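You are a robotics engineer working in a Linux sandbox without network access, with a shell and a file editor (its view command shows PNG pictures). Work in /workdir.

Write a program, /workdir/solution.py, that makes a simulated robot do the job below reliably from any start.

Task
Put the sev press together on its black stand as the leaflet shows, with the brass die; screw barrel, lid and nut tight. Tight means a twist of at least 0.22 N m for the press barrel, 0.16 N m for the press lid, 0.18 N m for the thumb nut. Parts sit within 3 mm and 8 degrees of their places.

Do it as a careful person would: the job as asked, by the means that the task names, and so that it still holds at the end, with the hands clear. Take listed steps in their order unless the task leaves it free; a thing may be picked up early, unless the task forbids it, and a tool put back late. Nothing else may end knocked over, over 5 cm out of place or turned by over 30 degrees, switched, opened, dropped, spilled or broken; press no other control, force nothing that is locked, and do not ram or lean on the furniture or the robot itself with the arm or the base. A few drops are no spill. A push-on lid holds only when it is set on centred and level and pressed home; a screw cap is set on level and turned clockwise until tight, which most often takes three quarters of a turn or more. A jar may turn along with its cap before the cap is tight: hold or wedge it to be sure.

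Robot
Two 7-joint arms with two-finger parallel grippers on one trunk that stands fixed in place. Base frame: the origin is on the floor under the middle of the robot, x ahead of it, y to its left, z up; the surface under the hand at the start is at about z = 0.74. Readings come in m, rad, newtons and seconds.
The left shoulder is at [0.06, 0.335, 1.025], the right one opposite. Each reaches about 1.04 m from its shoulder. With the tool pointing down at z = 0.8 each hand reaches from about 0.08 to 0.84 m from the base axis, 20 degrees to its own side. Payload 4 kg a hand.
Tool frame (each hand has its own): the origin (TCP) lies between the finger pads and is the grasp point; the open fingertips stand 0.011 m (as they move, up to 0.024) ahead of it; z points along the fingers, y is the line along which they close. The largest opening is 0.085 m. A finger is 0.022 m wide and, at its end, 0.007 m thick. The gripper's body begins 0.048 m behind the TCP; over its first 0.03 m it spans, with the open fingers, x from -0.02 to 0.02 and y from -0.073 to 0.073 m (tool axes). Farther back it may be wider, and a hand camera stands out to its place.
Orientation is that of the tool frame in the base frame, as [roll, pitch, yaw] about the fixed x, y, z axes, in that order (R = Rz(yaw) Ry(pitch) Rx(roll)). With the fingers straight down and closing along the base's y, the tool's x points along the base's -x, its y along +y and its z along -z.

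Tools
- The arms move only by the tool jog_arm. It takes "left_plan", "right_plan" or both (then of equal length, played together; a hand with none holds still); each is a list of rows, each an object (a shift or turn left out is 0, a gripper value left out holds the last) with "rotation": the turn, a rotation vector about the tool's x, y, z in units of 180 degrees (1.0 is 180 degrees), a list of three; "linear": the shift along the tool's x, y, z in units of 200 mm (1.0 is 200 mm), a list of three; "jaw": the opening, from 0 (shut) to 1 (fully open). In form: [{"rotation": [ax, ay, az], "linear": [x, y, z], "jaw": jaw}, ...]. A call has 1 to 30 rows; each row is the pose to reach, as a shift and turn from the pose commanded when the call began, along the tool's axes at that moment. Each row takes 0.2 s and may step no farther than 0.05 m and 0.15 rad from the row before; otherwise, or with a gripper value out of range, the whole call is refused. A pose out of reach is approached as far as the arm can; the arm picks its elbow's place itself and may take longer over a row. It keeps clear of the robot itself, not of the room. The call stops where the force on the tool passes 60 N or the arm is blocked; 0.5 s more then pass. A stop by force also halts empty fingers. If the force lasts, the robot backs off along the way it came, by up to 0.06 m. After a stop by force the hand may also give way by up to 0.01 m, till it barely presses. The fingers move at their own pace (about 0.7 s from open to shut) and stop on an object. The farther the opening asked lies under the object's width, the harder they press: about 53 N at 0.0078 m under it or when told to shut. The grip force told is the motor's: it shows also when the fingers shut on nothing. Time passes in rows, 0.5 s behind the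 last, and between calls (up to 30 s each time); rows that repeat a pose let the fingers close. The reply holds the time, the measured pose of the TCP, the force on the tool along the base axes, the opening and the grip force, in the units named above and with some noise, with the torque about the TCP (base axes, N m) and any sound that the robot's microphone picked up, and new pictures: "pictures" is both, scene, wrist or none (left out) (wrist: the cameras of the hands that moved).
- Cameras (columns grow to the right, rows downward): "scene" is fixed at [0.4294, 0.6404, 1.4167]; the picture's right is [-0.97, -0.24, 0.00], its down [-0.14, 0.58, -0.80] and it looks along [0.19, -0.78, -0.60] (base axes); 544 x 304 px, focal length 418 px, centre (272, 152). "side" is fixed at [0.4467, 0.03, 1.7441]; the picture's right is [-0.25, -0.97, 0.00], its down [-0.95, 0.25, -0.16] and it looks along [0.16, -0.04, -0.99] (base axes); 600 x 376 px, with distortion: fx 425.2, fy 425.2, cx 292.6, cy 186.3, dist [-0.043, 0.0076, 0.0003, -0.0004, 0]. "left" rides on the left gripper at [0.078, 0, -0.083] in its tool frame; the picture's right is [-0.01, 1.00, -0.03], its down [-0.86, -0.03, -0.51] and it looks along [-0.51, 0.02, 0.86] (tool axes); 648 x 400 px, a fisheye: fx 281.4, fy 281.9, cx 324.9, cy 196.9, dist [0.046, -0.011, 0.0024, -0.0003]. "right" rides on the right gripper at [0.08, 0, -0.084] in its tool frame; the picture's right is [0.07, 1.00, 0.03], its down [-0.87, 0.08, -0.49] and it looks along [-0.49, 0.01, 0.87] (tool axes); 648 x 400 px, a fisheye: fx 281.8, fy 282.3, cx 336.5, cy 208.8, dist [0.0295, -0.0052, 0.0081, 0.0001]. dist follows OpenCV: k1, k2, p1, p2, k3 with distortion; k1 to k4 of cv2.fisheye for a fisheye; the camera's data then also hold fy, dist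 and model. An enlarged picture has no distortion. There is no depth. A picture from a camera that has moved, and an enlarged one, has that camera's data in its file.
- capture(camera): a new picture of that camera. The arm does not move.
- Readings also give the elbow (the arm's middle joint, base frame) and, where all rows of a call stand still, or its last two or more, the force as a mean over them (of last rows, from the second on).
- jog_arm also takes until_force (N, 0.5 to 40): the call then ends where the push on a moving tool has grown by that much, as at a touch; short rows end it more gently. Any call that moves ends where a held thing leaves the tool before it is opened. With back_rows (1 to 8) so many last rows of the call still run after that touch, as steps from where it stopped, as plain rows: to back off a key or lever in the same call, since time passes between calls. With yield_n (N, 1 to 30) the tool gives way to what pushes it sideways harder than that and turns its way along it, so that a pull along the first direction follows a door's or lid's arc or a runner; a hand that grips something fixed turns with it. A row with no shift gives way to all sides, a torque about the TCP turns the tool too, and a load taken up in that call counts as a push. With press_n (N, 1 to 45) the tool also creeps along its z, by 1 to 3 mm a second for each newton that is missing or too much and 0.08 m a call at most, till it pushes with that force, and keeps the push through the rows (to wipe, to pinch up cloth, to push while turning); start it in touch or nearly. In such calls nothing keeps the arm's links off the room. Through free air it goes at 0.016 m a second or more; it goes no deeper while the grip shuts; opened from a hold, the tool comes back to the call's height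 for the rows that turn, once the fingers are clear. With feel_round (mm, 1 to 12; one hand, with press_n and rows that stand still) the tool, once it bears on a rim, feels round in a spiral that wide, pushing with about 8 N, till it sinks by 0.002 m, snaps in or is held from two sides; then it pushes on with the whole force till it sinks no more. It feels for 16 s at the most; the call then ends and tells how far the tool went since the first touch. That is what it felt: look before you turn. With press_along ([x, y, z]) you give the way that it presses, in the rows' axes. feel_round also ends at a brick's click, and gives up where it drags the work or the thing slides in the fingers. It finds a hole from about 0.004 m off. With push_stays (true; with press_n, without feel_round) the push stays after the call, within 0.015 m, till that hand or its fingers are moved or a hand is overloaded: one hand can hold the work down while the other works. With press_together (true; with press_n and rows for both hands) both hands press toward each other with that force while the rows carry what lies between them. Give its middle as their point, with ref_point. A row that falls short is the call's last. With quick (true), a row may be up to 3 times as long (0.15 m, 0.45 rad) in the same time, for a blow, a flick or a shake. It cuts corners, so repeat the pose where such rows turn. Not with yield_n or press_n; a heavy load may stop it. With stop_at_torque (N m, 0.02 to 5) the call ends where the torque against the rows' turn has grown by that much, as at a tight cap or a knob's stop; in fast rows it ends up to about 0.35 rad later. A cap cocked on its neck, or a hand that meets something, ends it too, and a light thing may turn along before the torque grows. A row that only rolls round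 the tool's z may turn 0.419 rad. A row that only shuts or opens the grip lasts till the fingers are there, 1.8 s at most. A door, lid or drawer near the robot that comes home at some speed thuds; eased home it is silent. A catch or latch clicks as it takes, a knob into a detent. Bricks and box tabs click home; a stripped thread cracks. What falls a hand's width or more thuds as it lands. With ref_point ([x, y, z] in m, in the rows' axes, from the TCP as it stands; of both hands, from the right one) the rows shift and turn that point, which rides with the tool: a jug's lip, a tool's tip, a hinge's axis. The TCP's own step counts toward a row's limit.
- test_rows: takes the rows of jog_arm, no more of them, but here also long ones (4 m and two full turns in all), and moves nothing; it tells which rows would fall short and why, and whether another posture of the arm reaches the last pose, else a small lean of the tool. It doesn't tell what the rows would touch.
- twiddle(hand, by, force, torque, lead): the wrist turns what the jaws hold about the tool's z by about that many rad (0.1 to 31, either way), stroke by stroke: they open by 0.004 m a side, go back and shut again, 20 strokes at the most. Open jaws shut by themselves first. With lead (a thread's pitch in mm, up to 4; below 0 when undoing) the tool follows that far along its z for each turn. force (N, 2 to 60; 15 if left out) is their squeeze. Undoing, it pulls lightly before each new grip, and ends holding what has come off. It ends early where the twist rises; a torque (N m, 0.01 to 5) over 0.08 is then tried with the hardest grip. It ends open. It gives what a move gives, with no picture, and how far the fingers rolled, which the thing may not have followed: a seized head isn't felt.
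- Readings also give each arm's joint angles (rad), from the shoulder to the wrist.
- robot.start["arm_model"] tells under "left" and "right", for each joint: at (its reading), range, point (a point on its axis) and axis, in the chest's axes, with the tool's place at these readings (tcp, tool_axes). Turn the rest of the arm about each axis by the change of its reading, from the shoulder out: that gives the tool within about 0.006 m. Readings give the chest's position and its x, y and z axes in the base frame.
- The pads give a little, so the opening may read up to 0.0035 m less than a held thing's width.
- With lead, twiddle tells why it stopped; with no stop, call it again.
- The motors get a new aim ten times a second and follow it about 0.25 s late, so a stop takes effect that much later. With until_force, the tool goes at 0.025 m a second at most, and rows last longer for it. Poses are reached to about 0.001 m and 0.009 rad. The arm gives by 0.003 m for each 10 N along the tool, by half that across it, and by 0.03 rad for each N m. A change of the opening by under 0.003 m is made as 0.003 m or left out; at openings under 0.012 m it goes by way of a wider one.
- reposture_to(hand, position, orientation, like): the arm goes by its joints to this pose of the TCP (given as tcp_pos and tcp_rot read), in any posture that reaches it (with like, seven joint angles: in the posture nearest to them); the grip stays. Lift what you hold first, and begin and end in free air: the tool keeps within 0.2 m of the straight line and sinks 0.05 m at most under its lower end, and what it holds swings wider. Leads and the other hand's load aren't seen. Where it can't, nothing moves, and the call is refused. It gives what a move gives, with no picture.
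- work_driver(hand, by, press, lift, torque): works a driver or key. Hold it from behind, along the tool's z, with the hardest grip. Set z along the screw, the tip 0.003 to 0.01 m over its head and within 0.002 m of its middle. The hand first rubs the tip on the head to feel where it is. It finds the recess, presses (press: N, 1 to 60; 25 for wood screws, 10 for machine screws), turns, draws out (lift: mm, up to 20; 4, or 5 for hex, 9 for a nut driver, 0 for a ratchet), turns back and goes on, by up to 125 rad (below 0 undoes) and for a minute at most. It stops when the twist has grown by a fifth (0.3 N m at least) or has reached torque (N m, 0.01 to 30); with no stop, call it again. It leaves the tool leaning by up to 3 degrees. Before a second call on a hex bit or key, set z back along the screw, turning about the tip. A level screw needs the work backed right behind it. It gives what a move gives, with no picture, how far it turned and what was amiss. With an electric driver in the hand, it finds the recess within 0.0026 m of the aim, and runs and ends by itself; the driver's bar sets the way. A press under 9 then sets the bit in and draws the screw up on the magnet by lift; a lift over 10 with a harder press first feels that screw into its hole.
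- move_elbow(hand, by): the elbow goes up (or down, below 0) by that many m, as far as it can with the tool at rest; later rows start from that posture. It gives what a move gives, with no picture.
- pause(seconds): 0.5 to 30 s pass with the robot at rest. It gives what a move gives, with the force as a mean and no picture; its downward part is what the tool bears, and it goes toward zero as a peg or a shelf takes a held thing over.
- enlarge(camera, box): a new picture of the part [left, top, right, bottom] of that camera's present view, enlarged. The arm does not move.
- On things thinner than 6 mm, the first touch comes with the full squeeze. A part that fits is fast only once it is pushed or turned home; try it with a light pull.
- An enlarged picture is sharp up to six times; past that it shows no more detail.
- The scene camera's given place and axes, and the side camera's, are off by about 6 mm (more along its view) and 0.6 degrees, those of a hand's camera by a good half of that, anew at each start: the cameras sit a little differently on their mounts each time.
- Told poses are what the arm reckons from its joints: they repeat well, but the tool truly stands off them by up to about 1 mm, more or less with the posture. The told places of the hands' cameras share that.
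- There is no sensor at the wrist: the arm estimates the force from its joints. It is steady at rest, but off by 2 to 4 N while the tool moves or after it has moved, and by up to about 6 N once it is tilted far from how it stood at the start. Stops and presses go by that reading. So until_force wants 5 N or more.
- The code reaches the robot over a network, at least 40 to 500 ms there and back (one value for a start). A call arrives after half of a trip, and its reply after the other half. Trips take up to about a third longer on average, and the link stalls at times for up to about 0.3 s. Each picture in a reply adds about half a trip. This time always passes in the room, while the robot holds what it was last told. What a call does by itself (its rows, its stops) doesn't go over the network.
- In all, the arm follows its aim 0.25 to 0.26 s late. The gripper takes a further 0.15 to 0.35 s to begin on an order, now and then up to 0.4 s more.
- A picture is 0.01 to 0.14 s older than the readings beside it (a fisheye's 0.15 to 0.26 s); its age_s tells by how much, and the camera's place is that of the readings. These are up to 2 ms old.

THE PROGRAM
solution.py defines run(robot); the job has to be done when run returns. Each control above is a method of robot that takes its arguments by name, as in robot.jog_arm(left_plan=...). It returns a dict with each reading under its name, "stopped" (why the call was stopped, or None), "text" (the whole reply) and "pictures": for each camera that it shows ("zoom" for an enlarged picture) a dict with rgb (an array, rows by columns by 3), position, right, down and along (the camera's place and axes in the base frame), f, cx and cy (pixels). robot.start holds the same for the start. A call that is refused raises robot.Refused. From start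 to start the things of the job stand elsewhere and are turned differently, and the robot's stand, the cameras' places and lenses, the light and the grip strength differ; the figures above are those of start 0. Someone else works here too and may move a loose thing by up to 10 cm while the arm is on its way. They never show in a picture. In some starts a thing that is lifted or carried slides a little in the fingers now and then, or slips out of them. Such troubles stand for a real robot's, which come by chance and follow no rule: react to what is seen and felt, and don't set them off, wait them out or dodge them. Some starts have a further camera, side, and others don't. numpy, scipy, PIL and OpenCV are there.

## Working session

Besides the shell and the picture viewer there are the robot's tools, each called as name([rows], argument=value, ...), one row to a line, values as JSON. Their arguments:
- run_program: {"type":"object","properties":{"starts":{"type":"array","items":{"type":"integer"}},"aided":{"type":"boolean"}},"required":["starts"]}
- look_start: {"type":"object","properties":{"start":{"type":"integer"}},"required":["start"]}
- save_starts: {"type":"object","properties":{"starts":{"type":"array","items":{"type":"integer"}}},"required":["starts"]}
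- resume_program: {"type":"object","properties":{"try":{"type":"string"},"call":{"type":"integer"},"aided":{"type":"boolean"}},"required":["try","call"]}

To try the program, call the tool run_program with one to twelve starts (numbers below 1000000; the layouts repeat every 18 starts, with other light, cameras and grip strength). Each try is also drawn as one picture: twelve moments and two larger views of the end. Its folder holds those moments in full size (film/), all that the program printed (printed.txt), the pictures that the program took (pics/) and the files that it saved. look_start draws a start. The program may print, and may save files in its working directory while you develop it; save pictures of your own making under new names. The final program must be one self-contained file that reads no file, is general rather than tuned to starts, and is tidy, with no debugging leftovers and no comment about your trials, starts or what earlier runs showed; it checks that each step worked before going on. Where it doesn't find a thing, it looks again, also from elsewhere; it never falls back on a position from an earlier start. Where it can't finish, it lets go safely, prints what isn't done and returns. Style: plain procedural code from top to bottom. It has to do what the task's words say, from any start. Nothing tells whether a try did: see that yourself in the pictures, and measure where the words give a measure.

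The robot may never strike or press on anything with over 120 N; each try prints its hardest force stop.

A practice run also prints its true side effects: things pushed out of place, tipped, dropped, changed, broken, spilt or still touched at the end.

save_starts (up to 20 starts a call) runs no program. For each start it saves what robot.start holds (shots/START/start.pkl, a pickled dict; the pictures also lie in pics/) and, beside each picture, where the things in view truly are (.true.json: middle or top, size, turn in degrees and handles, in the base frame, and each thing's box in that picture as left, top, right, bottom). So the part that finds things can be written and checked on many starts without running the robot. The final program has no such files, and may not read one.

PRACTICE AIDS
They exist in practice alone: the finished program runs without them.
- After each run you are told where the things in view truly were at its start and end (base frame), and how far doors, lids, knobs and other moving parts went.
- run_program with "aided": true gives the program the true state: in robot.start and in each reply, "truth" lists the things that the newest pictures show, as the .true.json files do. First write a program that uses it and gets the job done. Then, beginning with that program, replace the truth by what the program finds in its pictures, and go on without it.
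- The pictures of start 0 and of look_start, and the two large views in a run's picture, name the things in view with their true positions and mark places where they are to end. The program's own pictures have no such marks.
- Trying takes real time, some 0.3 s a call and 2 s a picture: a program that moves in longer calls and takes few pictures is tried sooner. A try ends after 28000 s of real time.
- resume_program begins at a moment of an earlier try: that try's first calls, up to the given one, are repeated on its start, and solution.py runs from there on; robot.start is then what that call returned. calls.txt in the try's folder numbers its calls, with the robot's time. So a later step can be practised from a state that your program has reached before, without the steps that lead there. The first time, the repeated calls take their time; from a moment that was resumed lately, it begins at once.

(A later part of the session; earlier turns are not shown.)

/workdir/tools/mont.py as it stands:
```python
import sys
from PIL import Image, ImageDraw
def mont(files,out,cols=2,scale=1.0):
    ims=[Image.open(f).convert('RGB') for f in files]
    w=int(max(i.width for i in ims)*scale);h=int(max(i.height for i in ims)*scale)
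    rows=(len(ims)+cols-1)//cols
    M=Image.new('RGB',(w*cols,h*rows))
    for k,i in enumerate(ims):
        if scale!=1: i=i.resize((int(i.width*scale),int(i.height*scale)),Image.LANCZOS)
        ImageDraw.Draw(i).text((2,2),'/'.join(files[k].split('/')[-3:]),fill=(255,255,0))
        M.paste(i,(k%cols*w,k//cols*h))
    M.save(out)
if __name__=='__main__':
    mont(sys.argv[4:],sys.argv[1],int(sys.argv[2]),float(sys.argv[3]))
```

View /tmp/a.png

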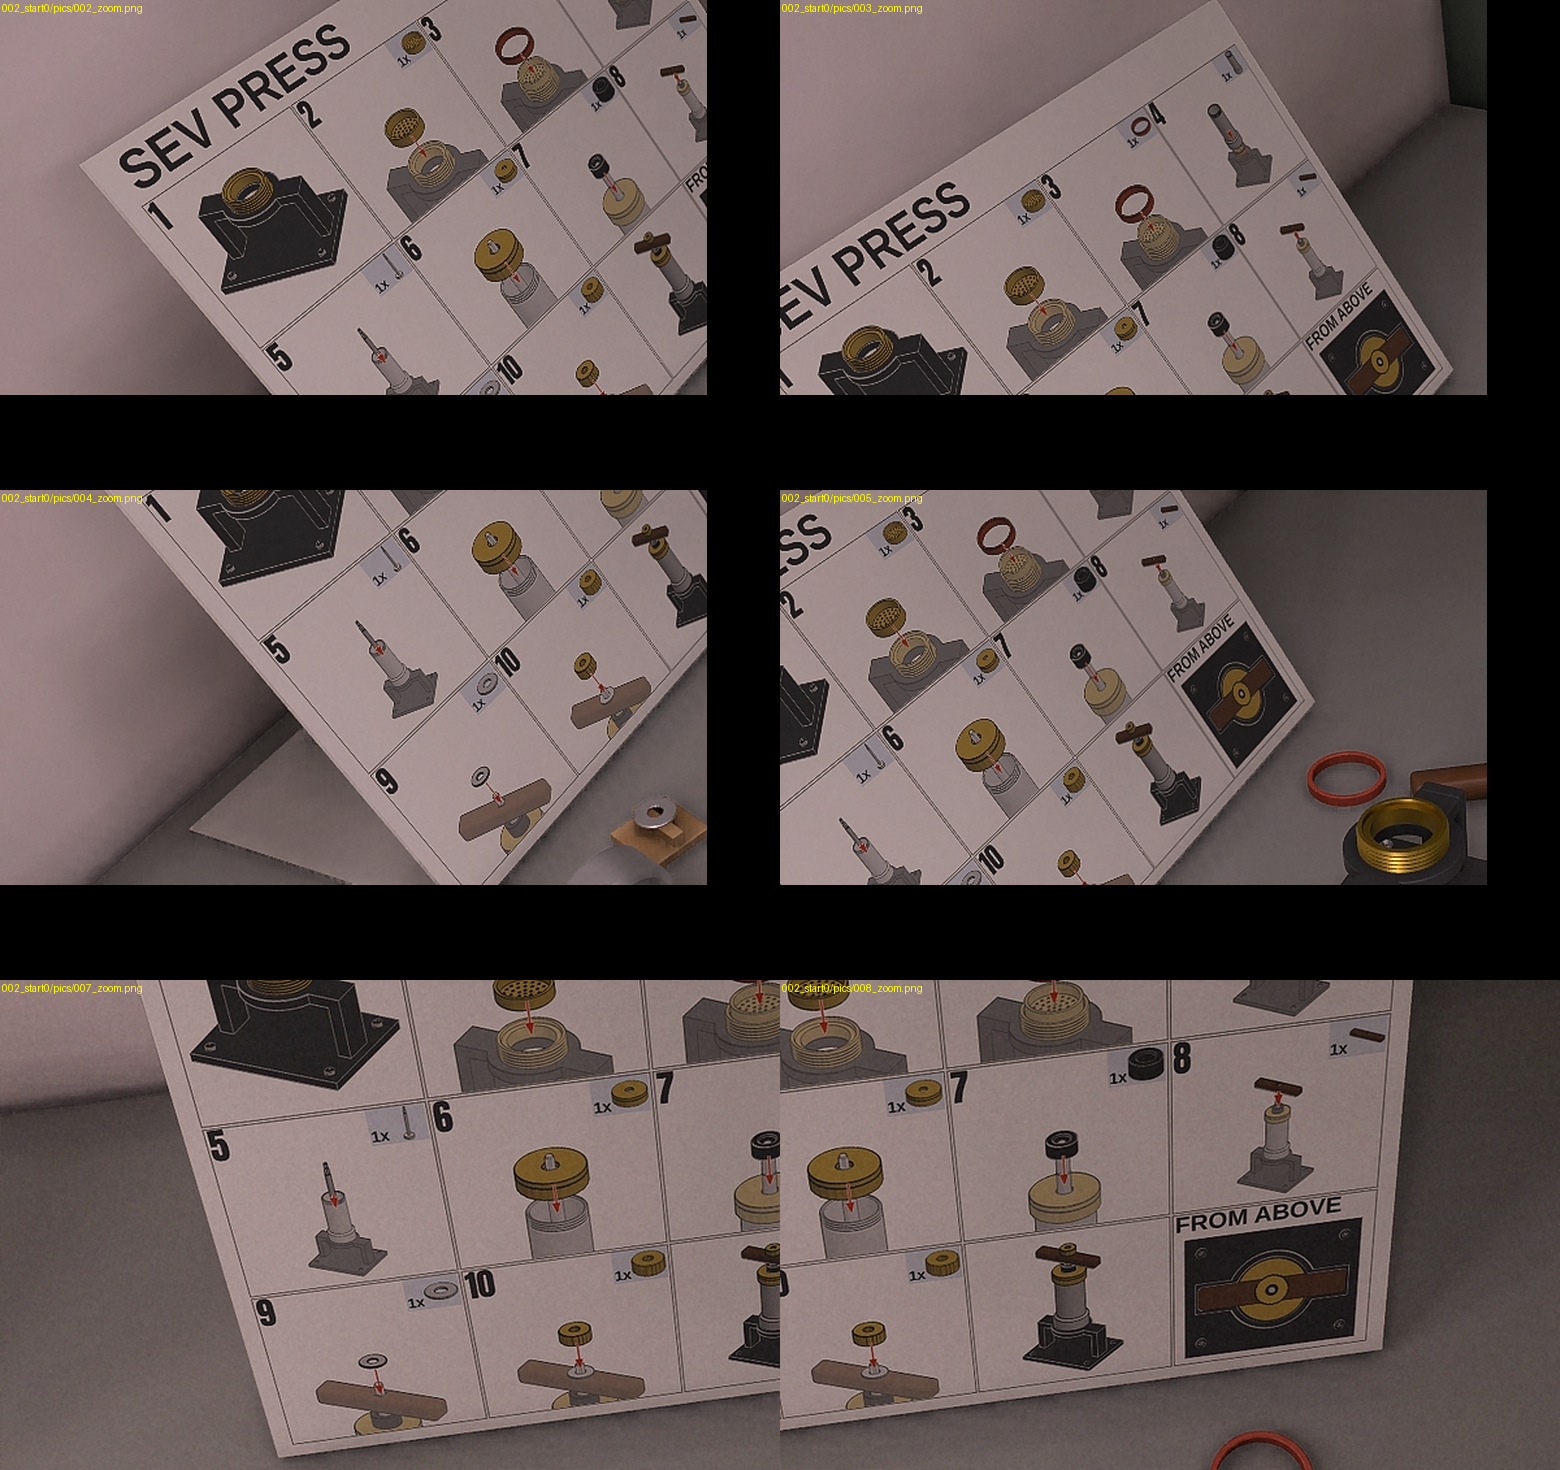

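View /tmp/b.png

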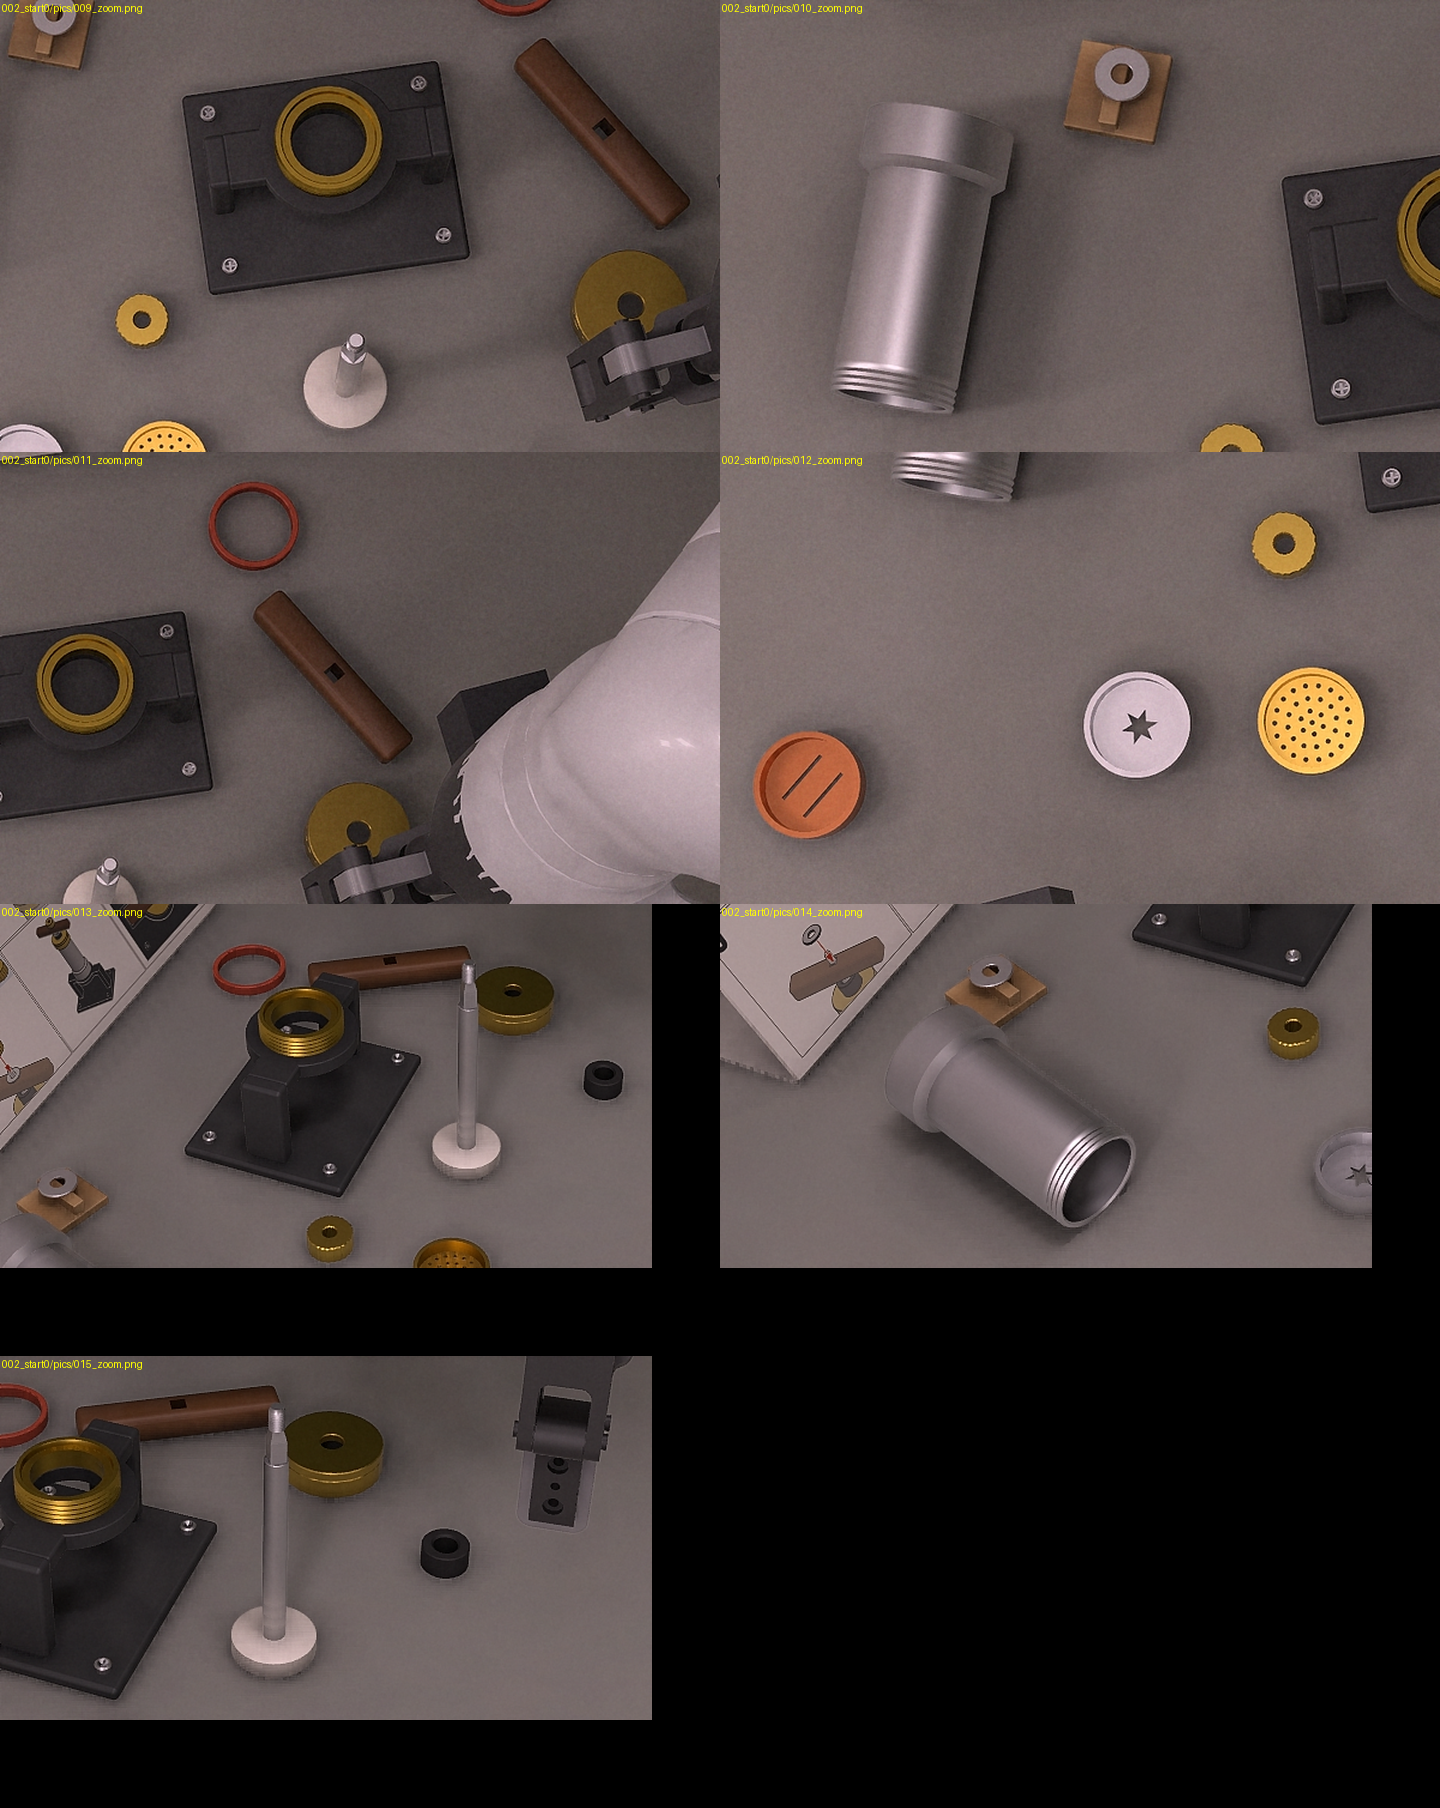

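```bash
cd /workdir; cat > tools/truth.py <<'E'
import json,glob,pickle
def truth(s):
    T={}
    for f in glob.glob(f'/workdir/shots/{s}/pics/*.true.json'):
        for t in json.load(open(f))['things']: T[t['name']]=t
    return T
def start(s): return pickle.load(open(f'/workdir/shots/{s}/start.pkl','rb'))
E
python3 - <<'E'
import sys; sys.path.insert(0,'tools')
from truth import *
names=set()
for s in range(18): names|=set(truth(s))
for n in sorted(names):
    print(n, set(tuple(truth(s)[n]['size']) for s in range(18) if n in truth(s)))
    print('  ',' | '.join(f"{s}:{t['centre'][0]:.2f},{t['centre'][1]:.2f}"+(f",{t['centre'][2]:.3f} y{t['yaw']:.0f}" if n in('press barrel',) else '')+(f" t{t['tilt']}" if t['tilt'] else '') for s in range(18) for t in [truth(s).get(n)] if t))
for s in range(18):
    S=start(s); print(s,S['left_tcp_pos'],S['right_tcp_pos'],S['chest position'],[ (k,S['pictures'][k]['position'].round(2).tolist(),S['pictures'][k]['rgb'].shape[:2],S['pictures'][k]['f']) for k in ('scene','side')])
E
python3 tools/mont.py /tmp/a.png 3 1 shots/{1,2,3,4,5,6,7,8,9,10,11,12}/pics/000_side.png
```

```text
end collar {(0.032, 0.032, 0.008)}
   3:0.55,0.49 | 4:0.51,0.57 | 6:0.55,0.52 | 13:0.52,0.55 | 15:0.53,0.49 | 16:0.54,0.51
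fine sev die {(0.045, 0.045, 0.011)}
   0:0.56,0.06 | 1:0.76,-0.18 | 2:0.74,-0.18 | 3:0.46,-0.20 | 4:0.36,0.16 | 5:0.54,-0.07 | 6:0.74,0.24 | 7:0.56,-0.21 | 8:0.70,-0.22 | 9:0.54,0.03 | 10:0.70,0.36 | 11:0.53,0.14 | 12:0.72,0.27 | 13:0.64,0.43 | 14:0.66,0.10 | 15:0.69,-0.19 | 16:0.46,0.02 | 17:0.54,-0.24
knurled nut {(0.028, 0.028, 0.011)}
   3:0.75,0.38 | 7:0.70,0.37 | 15:0.73,0.36 | 16:0.67,0.49 | 17:0.69,0.50
narrow spacer {(0.026, 0.026, 0.012)}
   0:0.69,0.33 | 3:0.63,0.42 | 4:0.64,0.45 | 6:0.66,0.48 | 7:0.62,0.46 | 9:0.65,0.44 | 10:0.66,0.50 | 13:0.59,0.55 | 15:0.63,0.36 | 16:0.62,0.47 | 17:0.67,0.58
press barrel {(0.062, 0.062, 0.119)}
   0:0.75,0.16,0.769 y156 t93 | 1:0.72,0.24,0.768 y-176 t93 | 2:0.80,0.27,0.760 y-5 t93 | 3:0.70,0.17,0.768 y129 t93 | 4:0.53,0.20,0.762 y-138 t93 | 5:0.64,0.11,0.767 y115 t89 | 6:0.68,0.40,0.763 y22 t93 | 7:0.78,0.29,0.770 y-69 t93 | 8:0.77,0.33,0.778 y-144 t93 | 9:0.75,0.26,0.764 y66 t93 | 10:0.75,-0.09,0.773 y-56 t93 | 11:0.67,0.28,0.768 y-75 t93 | 12:0.74,0.09,0.767 y83 t93 | 13:0.62,0.20,0.764 y9 t93 | 14:0.89,0.17,0.763 y91 t93 | 15:0.76,0.21,0.768 y-133 t93 | 16:0.68,0.24,0.777 y129 t93 | 17:0.80,0.38,0.764 y118 t93
press handle {(0.12, 0.022, 0.018)}
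   0:0.68,-0.21 | 1:0.51,-0.28 | 2:0.67,-0.12 | 3:0.66,-0.17 | 4:0.76,-0.18 | 5:0.71,-0.27 | 6:0.67,-0.07 | 7:0.55,0.14 | 8:0.75,-0.16 | 9:0.70,-0.27 | 10:0.50,0.18 | 11:0.72,-0.13 | 12:0.47,0.03 | 13:0.76,-0.06 | 14:0.52,-0.15 | 15:0.47,0.05 | 16:0.58,-0.17 | 17:0.41,0.11
press lid {(0.059, 0.059, 0.018)}
   0:0.58,-0.20 | 1:0.57,0.15 | 2:0.59,-0.12 | 3:0.50,-0.10 | 4:0.44,0.09 | 5:0.55,-0.26 | 6:0.55,0.09 | 7:0.70,0.11 | 8:0.57,0.02 | 9:0.78,0.12 | 10:0.63,-0.05 | 11:0.54,-0.27 | 12:0.44,-0.03 | 13:0.64,-0.02 | 14:0.64,-0.27 | 15:0.66,0.24 | 16:0.52,-0.15 | 17:0.66,0.30
press plunger {(0.043, 0.043, 0.156)}
   0:0.58,-0.04 | 1:0.67,-0.12 | 2:0.55,-0.31 | 3:0.52,-0.29 | 4:0.43,-0.09 | 5:0.62,-0.30 | 6:0.74,-0.17 | 7:0.47,-0.07 | 8:0.60,-0.35 | 9:0.53,-0.23 | 10:0.56,-0.21 | 11:0.73,-0.27 | 12:0.61,-0.03 | 13:0.67,-0.20 | 14:0.56,-0.36 | 15:0.60,-0.11 | 16:0.75,0.01 | 17:0.50,-0.08
ribbon die {(0.045, 0.045, 0.011)}
   0:0.59,0.27 | 1:0.57,0.32 | 2:0.58,0.31 | 3:0.51,0.29 | 4:0.52,0.42 | 5:0.55,0.29 | 6:0.54,0.32 | 7:0.51,0.32 | 8:0.56,0.28 | 9:0.61,0.34 | 10:0.59,0.30 | 11:0.53,0.42 | 13:0.58,0.34 | 14:0.56,0.28 | 15:0.54,0.30 | 16:0.59,0.37 | 17:0.48,0.43
rubber buffer {(0.026, 0.026, 0.014)}
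   0:0.50,-0.13 | 1:0.57,0.01 | 2:0.43,-0.14 | 3:0.66,-0.33 | 4:0.59,-0.17 | 5:0.74,0.12 | 6:0.53,-0.03 | 7:0.49,0.05 | 8:0.49,0.07 | 9:0.60,-0.12 | 10:0.56,-0.06 | 11:0.63,-0.14 | 12:0.52,0.19 | 13:0.46,0.08 | 14:0.62,-0.16 | 15:0.51,-0.16 | 16:0.78,-0.29 | 17:0.38,0.26
sealing ring {(0.054, 0.054, 0.008)}
   0:0.78,-0.19 | 1:0.50,0.08 | 2:0.70,0.18 | 3:0.48,0.08 | 4:0.50,0.04 | 5:0.59,-0.16 | 6:0.53,-0.14 | 7:0.40,0.07 | 8:0.61,-0.26 | 9:0.55,0.10 | 10:0.62,0.11 | 11:0.51,-0.03 | 12:0.63,0.38 | 13:0.77,0.22 | 14:0.74,-0.19 | 15:0.79,0.07 | 16:0.46,0.10 | 17:0.49,0.21
star die {(0.045, 0.045, 0.011)}
   0:0.58,0.13 | 1:0.54,0.26 | 2:0.59,0.17 | 3:0.53,0.21 | 4:0.57,0.31 | 5:0.57,0.19 | 6:0.62,0.24 | 7:0.56,0.26 | 8:0.65,0.17 | 9:0.56,0.26 | 10:0.63,0.21 | 11:0.57,0.26 | 12:0.49,0.30 | 13:0.52,0.28 | 14:0.55,0.14 | 15:0.58,0.20 | 16:0.48,0.28 | 17:0.60,0.35
steel washer {(0.024, 0.024, 0.002)}
   0:0.81,0.06 | 1:0.46,-0.01 | 2:0.73,-0.29 | 3:0.66,0.32 | 4:0.61,-0.04 | 5:0.73,0.20 | 6:0.77,-0.05 | 7:0.56,-0.31 | 8:0.62,-0.12 | 9:0.49,-0.36 | 10:0.75,0.21 | 11:0.75,0.42 | 12:0.39,0.17 | 13:0.48,-0.06 | 14:0.46,0.07 | 15:0.79,-0.18 | 16:0.53,0.08 | 17:0.61,0.01
thumb nut {(0.028, 0.028, 0.012)}
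   0:0.64,0.05 | 1:0.79,0.00 | 2:0.52,-0.00 | 3:0.47,0.15 | 4:0.71,0.22 | 5:0.55,0.08 | 6:0.68,-0.19 | 7:0.69,-0.18 | 8:0.63,0.11 | 9:0.63,0.18 | 10:0.50,-0.13 | 11:0.80,0.23 | 12:0.77,-0.05 | 13:0.65,-0.15 | 14:0.74,-0.08 | 15:0.68,0.10 | 16:0.69,-0.07 | 17:0.55,0.03
washer rest {(0.04, 0.04, 0.014)}
   1:0.47,-0.01 | 2:0.73,-0.29 | 3:0.66,0.32 | 4:0.61,-0.03 | 5:0.73,0.20 | 6:0.78,-0.05 | 7:0.56,-0.32 | 8:0.63,-0.12 | 9:0.49,-0.36 | 10:0.75,0.21 | 12:0.39,0.17 | 13:0.48,-0.06 | 14:0.46,0.07 | 15:0.79,-0.18 | 16:0.52,0.07 | 17:0.61,0.01
wide spacer {(0.026, 0.026, 0.024)}
   0:0.63,0.38 | 1:0.54,0.42 | 2:0.59,0.39 | 3:0.54,0.40 | 4:0.56,0.53 | 5:0.54,0.41 | 6:0.60,0.49 | 7:0.53,0.40 | 8:0.63,0.37 | 9:0.55,0.46 | 10:0.58,0.48 | 13:0.51,0.46 | 14:0.60,0.34 | 15:0.56,0.43 | 16:0.54,0.44 | 17:0.51,0.55
0 [0.4395, 0.1352, 1.0477] [0.5159, -0.171, 1.0252] [0.0001, 0.0, 1.0246] [('scene', [0.43, 0.64, 1.42], (304, 544), 417.6), ('side', [0.45, 0.03, 1.74], (376, 600), 425.2)]
1 [0.4454, 0.1113, 1.0607] [0.4777, -0.2588, 1.0671] [0.0001, 0.0001, 1.0246] [('scene', [0.24, 0.52, 1.51], (304, 544), 417.6), ('side', [0.54, 0.05, 1.77], (376, 600), 444.6)]
2 [0.4214, 0.1843, 1.1026] [0.5003, -0.2128, 1.0403] [-0.0, -0.0002, 1.0248] [('scene', [0.36, 0.67, 1.41], (304, 544), 417.6), ('side', [0.3, 0.06, 1.74], (376, 600), 508.3)]
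3 [0.5073, 0.1947, 1.0186] [0.4593, -0.2901, 1.0638] [-0.0001, -0.0001, 1.0246] [('scene', [0.88, 0.64, 1.4], (304, 544), 315.1), ('side', [0.4, -0.01, 1.8], (376, 600), 464.1)]
4 [0.4631, 0.2831, 1.0626] [0.4478, -0.1038, 1.114] [0.0001, 0.0001, 1.0248] [('scene', [0.34, 0.81, 1.4], (304, 544), 417.6), ('side', [0.32, 0.16, 1.83], (376, 600), 341.1)]
5 [0.4434, 0.1207, 1.0689] [0.4119, -0.205, 1.1107] [-0.0002, 0.0001, 1.0248] [('scene', [0.13, 0.88, 1.5], (304, 544), 417.6), ('side', [0.64, 0.23, 1.7], (376, 600), 420.9)]
6 [0.4816, 0.2522, 1.0751] [0.5089, -0.1911, 1.044] [-0.0, 0.0002, 1.0248] [('scene', [0.15, 0.62, 1.36], (304, 544), 417.6), ('side', [0.42, 0.05, 1.72], (376, 600), 528.9)]
7 [0.5046, 0.202, 1.0425] [0.4239, -0.1779, 1.1065] [-0.0001, 0.0, 1.0248] [('scene', [0.68, -0.46, 1.65], (304, 544), 340.4), ('side', [0.31, 0.09, 1.78], (376, 600), 447.9)]
8 [0.4384, 0.14, 1.0922] [0.4885, -0.238, 1.0277] [0.0, -0.0001, 1.0247] [('scene', [0.27, 0.71, 1.39], (304, 544), 409.4), ('side', [0.91, 0.07, 1.79], (376, 600), 518.5)]
9 [0.5062, 0.1972, 1.0378] [0.4356, -0.1447, 1.079] [-0.0001, 0.0001, 1.025] [('scene', [0.81, 0.79, 1.77], (304, 544), 417.6), ('side', [0.22, -0.23, 2.06], (376, 600), 534.2)]
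10 [0.492, 0.2313, 1.0633] [0.522, -0.1513, 1.0314] [0.0001, 0.0, 1.0247] [('scene', [0.94, -0.31, 1.64], (304, 544), 342.0), ('side', [0.4, 0.1, 1.82], (376, 600), 423.5)]
11 [0.4142, 0.2002, 1.1006] [0.4405, -0.1322, 1.07] [0.0001, 0.0001, 1.025] [('scene', [0.72, 0.75, 1.48], (304, 544), 302.2), ('side', [0.44, 0.03, 1.82], (376, 600), 388.8)]
12 [0.3948, 0.2362, 1.1128] [0.4426, -0.127, 1.0412] [-0.0, -0.0001, 1.025] [('scene', [0.14, 0.77, 1.34], (304, 544), 410.5), ('side', [0.39, -0.06, 1.74], (376, 600), 423.5)]
13 [0.4597, 0.2898, 1.0578] [0.5073, -0.195, 1.0285] [0.0, -0.0001, 1.0248] [('scene', [-0.08, 1.18, 1.88], (304, 544), 417.6), ('side', [0.44, 0.08, 1.75], (376, 600), 508.3)]
14 [0.4325, 0.1561, 1.0873] [0.4531, -0.3006, 1.0254] [0.0, -0.0, 1.0247] [('scene', [0.1, 0.82, 1.61], (304, 544), 417.6), ('side', [0.38, 0.0, 1.77], (376, 600), 472.8)]
15 [0.5065, 0.1958, 1.0399] [0.4945, -0.2255, 1.058] [0.0002, -0.0, 1.0246] [('scene', [0.84, 0.98, 1.57], (304, 544), 417.6), ('side', [0.33, -0.1, 1.74], (376, 600), 404.2)]
16 [0.5012, 0.2113, 1.058] [0.4831, -0.2488, 1.0505] [-0.0001, -0.0001, 1.0246] [('scene', [0.37, 0.74, 1.46], (304, 544), 417.6), ('side', [0.3, 0.08, 1.82], (376, 600), 462.7)]
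17 [0.5282, 0.3388, 1.0498] [0.5225, -0.1492, 1.0231] [0.0001, 0.0001, 1.0247] [('scene', [0.13, 0.73, 1.41], (304, 544), 417.6), ('side', [0.18, -0.01, 1.76], (376, 600), 366.4)]
```

View /tmp/a.png

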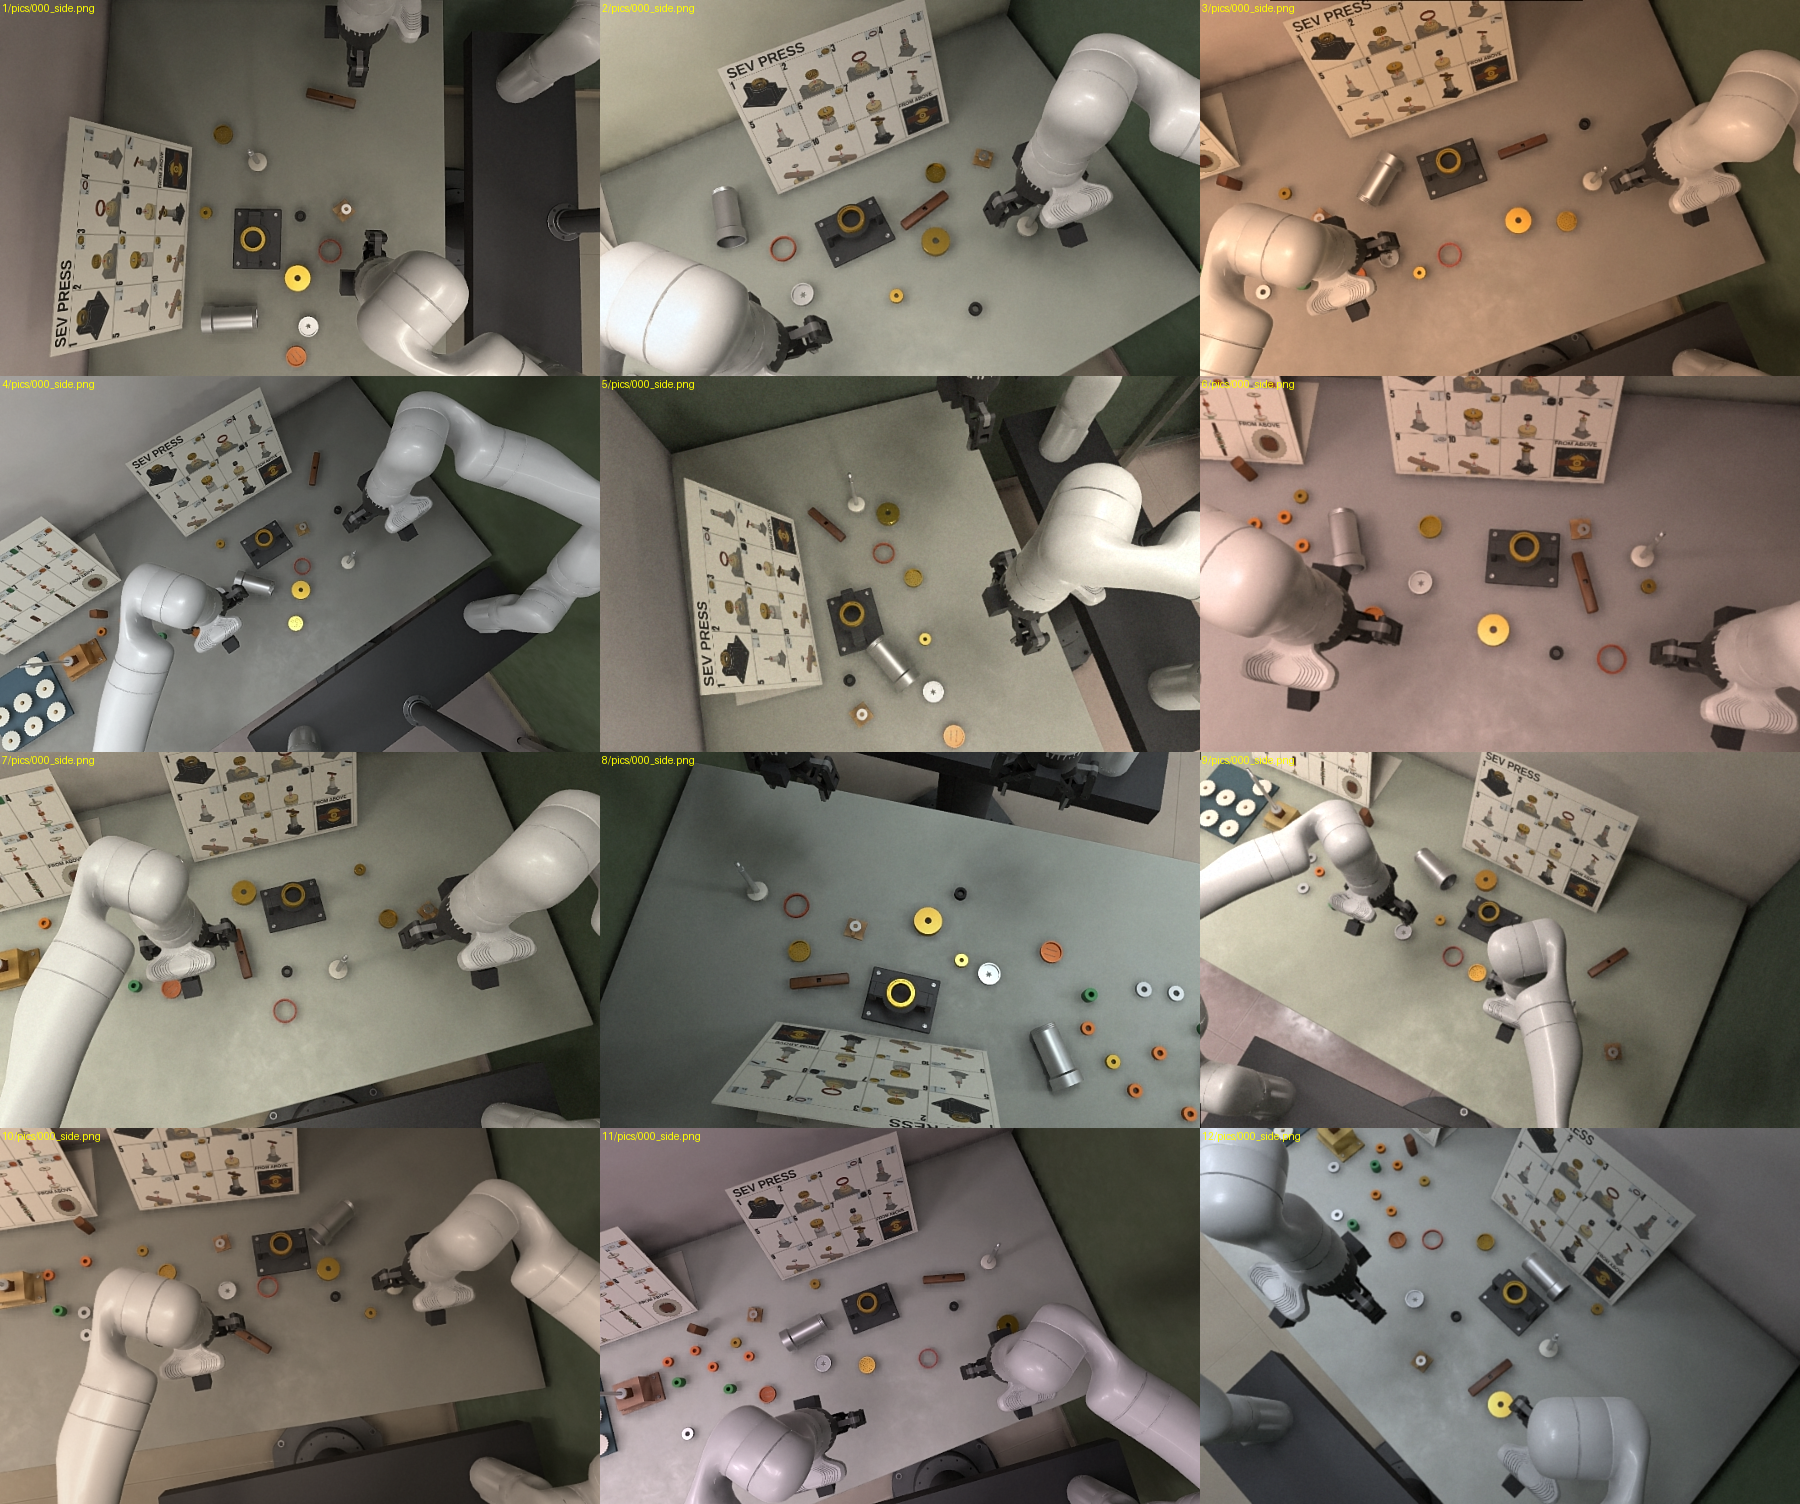

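save_starts(starts=[18,19,20,21,22,23,1000,1001,1002,50003,50004,777777])

```text
shots/18: start.pkl, pics/000_scene.true.json, pics/000_right.true.json, pics/000_left.true.json, pics/000_side.true.json
shots/19: start.pkl, pics/000_scene.true.json, pics/000_right.true.json, pics/000_left.true.json, pics/000_side.true.json
shots/20: start.pkl, pics/000_scene.true.json, pics/000_right.true.json, pics/000_left.true.json, pics/000_side.true.json
shots/21: start.pkl, pics/000_scene.true.json, pics/000_right.true.json, pics/000_left.true.json, pics/000_side.true.json
shots/22: start.pkl, pics/000_scene.true.json, pics/000_right.true.json, pics/000_left.true.json, pics/000_side.true.json
shots/23: start.pkl, pics/000_scene.true.json, pics/000_right.true.json, pics/000_left.true.json, pics/000_side.true.json
shots/1000: start.pkl, pics/000_scene.true.json, pics/000_right.true.json, pics/000_left.true.json, pics/000_side.true.json
shots/1001: start.pkl, pics/000_scene.true.json, pics/000_right.true.json, pics/000_left.true.json, pics/000_side.true.json
shots/1002: start.pkl, pics/000_scene.true.json, pics/000_right.true.json, pics/000_left.true.json, pics/000_side.true.json
shots/50003: start.pkl, pics/000_scene.true.json, pics/000_right.true.json, pics/000_left.true.json, pics/000_side.true.json
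shots/50004: start.pkl, pics/000_scene.true.json, pics/000_right.true.json, pics/000_left.true.json, pics/000_side.true.json
shots/777777: start.pkl, pics/000_scene.true.json, pics/000_right.true.json, pics/000_left.true.json, pics/000_side.true.json
```

```bash
cd /workdir; python3 - <<'E'
import sys; sys.path.insert(0,'tools')
from truth import *
for s in [18, 19, 20, 21, 22, 23, 1000, 1001, 1002, 50003, 50004, 777777]:
    A=truth(s);B=truth(s%18)
    print(s,s%18,list(start(s)['pictures']),[(n,A[n]['centre'],A[n]['yaw'],A[n]['tilt'],B[n]['centre'],B[n]['yaw']) for n in A if n in B and (A[n]['centre']!=B[n]['centre'] or A[n]['yaw']!=B[n]['yaw'])][:3])
print([truth(s)['press lid']['foot_top_z'][0] for s in range(18)])
E
python3 tools/mont.py /tmp/a.png 3 1 shots/{13,14,15,16,17,1000}/pics/000_side.png shots/{5,12,14}/pics/000_scene.png shots/{5,12,14}/pics/000_left.png
```

```text
18 0 ['scene', 'right', 'left', 'side'] [('rubber buffer', [0.504, -0.127, 0.747], -121.0, 0, [0.504, -0.128, 0.747], -121.0), ('steel washer', [0.813, 0.059, 0.755], -102.0, 0, [0.813, 0.058, 0.755], -103.0), ('press barrel', [0.744, 0.163, 0.769], 156.0, 93, [0.75, 0.161, 0.769], 156.0)]
19 1 ['scene', 'right', 'left', 'side'] [('press handle', [0.505, -0.279, 0.749], 168.0, 0, [0.505, -0.278, 0.749], 168.0), ('press barrel', [0.714, 0.239, 0.768], -176.0, 93, [0.717, 0.239, 0.768], -176.0), ('press lid', [0.57, 0.146, 0.749], -175.0, 0, [0.57, 0.147, 0.749], -175.0)]
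20 2 ['scene', 'right', 'left', 'side'] [('press barrel', [0.8, 0.268, 0.76], -5.0, 93, [0.799, 0.268, 0.76], -5.0)]
21 3 ['scene', 'right', 'left', 'side'] [('press barrel', [0.693, 0.17, 0.768], 129.0, 93, [0.696, 0.165, 0.768], 129.0)]
22 4 ['scene', 'right', 'left', 'side'] [('press barrel', [0.529, 0.197, 0.762], -138.0, 93, [0.532, 0.199, 0.762], -138.0)]
23 5 ['scene', 'right', 'left', 'side'] [('steel washer', [0.728, 0.197, 0.75], -68.0, 0, [0.728, 0.198, 0.75], -68.0), ('press lid', [0.55, -0.256, 0.744], -163.0, 0, [0.551, -0.255, 0.744], -163.0), ('wide spacer', [0.535, 0.406, 0.747], -102.0, 0, [0.535, 0.407, 0.747], -102.0)]
1000 10 ['scene', 'right', 'left', 'side'] [('press barrel', [0.746, -0.084, 0.773], -56.0, 93, [0.747, -0.086, 0.773], -56.0)]
1001 11 ['scene', 'right', 'left', 'side'] [('press barrel', [0.646, 0.299, 0.768], -77.0, 93, [0.665, 0.285, 0.768], -75.0)]
1002 12 ['scene', 'right', 'left', 'side'] [('press barrel', [0.741, 0.093, 0.767], 83.0, 93, [0.741, 0.094, 0.767], 83.0)]
50003 17 ['scene', 'right', 'left', 'side'] [('press barrel', [0.798, 0.375, 0.764], 118.0, 93, [0.798, 0.376, 0.764], 118.0)]
50004 0 ['scene', 'right', 'left', 'side'] [('press barrel', [0.744, 0.163, 0.769], 156.0, 93, [0.75, 0.161, 0.769], 156.0)]
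777777 15 ['scene', 'right', 'left', 'side'] [('press barrel', [0.752, 0.206, 0.768], -133.0, 93, [0.756, 0.209, 0.768], -133.0)]
[0.74, 0.74, 0.732, 0.739, 0.734, 0.735, 0.734, 0.742, 0.749, 0.735, 0.744, 0.739, 0.738, 0.735, 0.734, 0.739, 0.748, 0.736]
```

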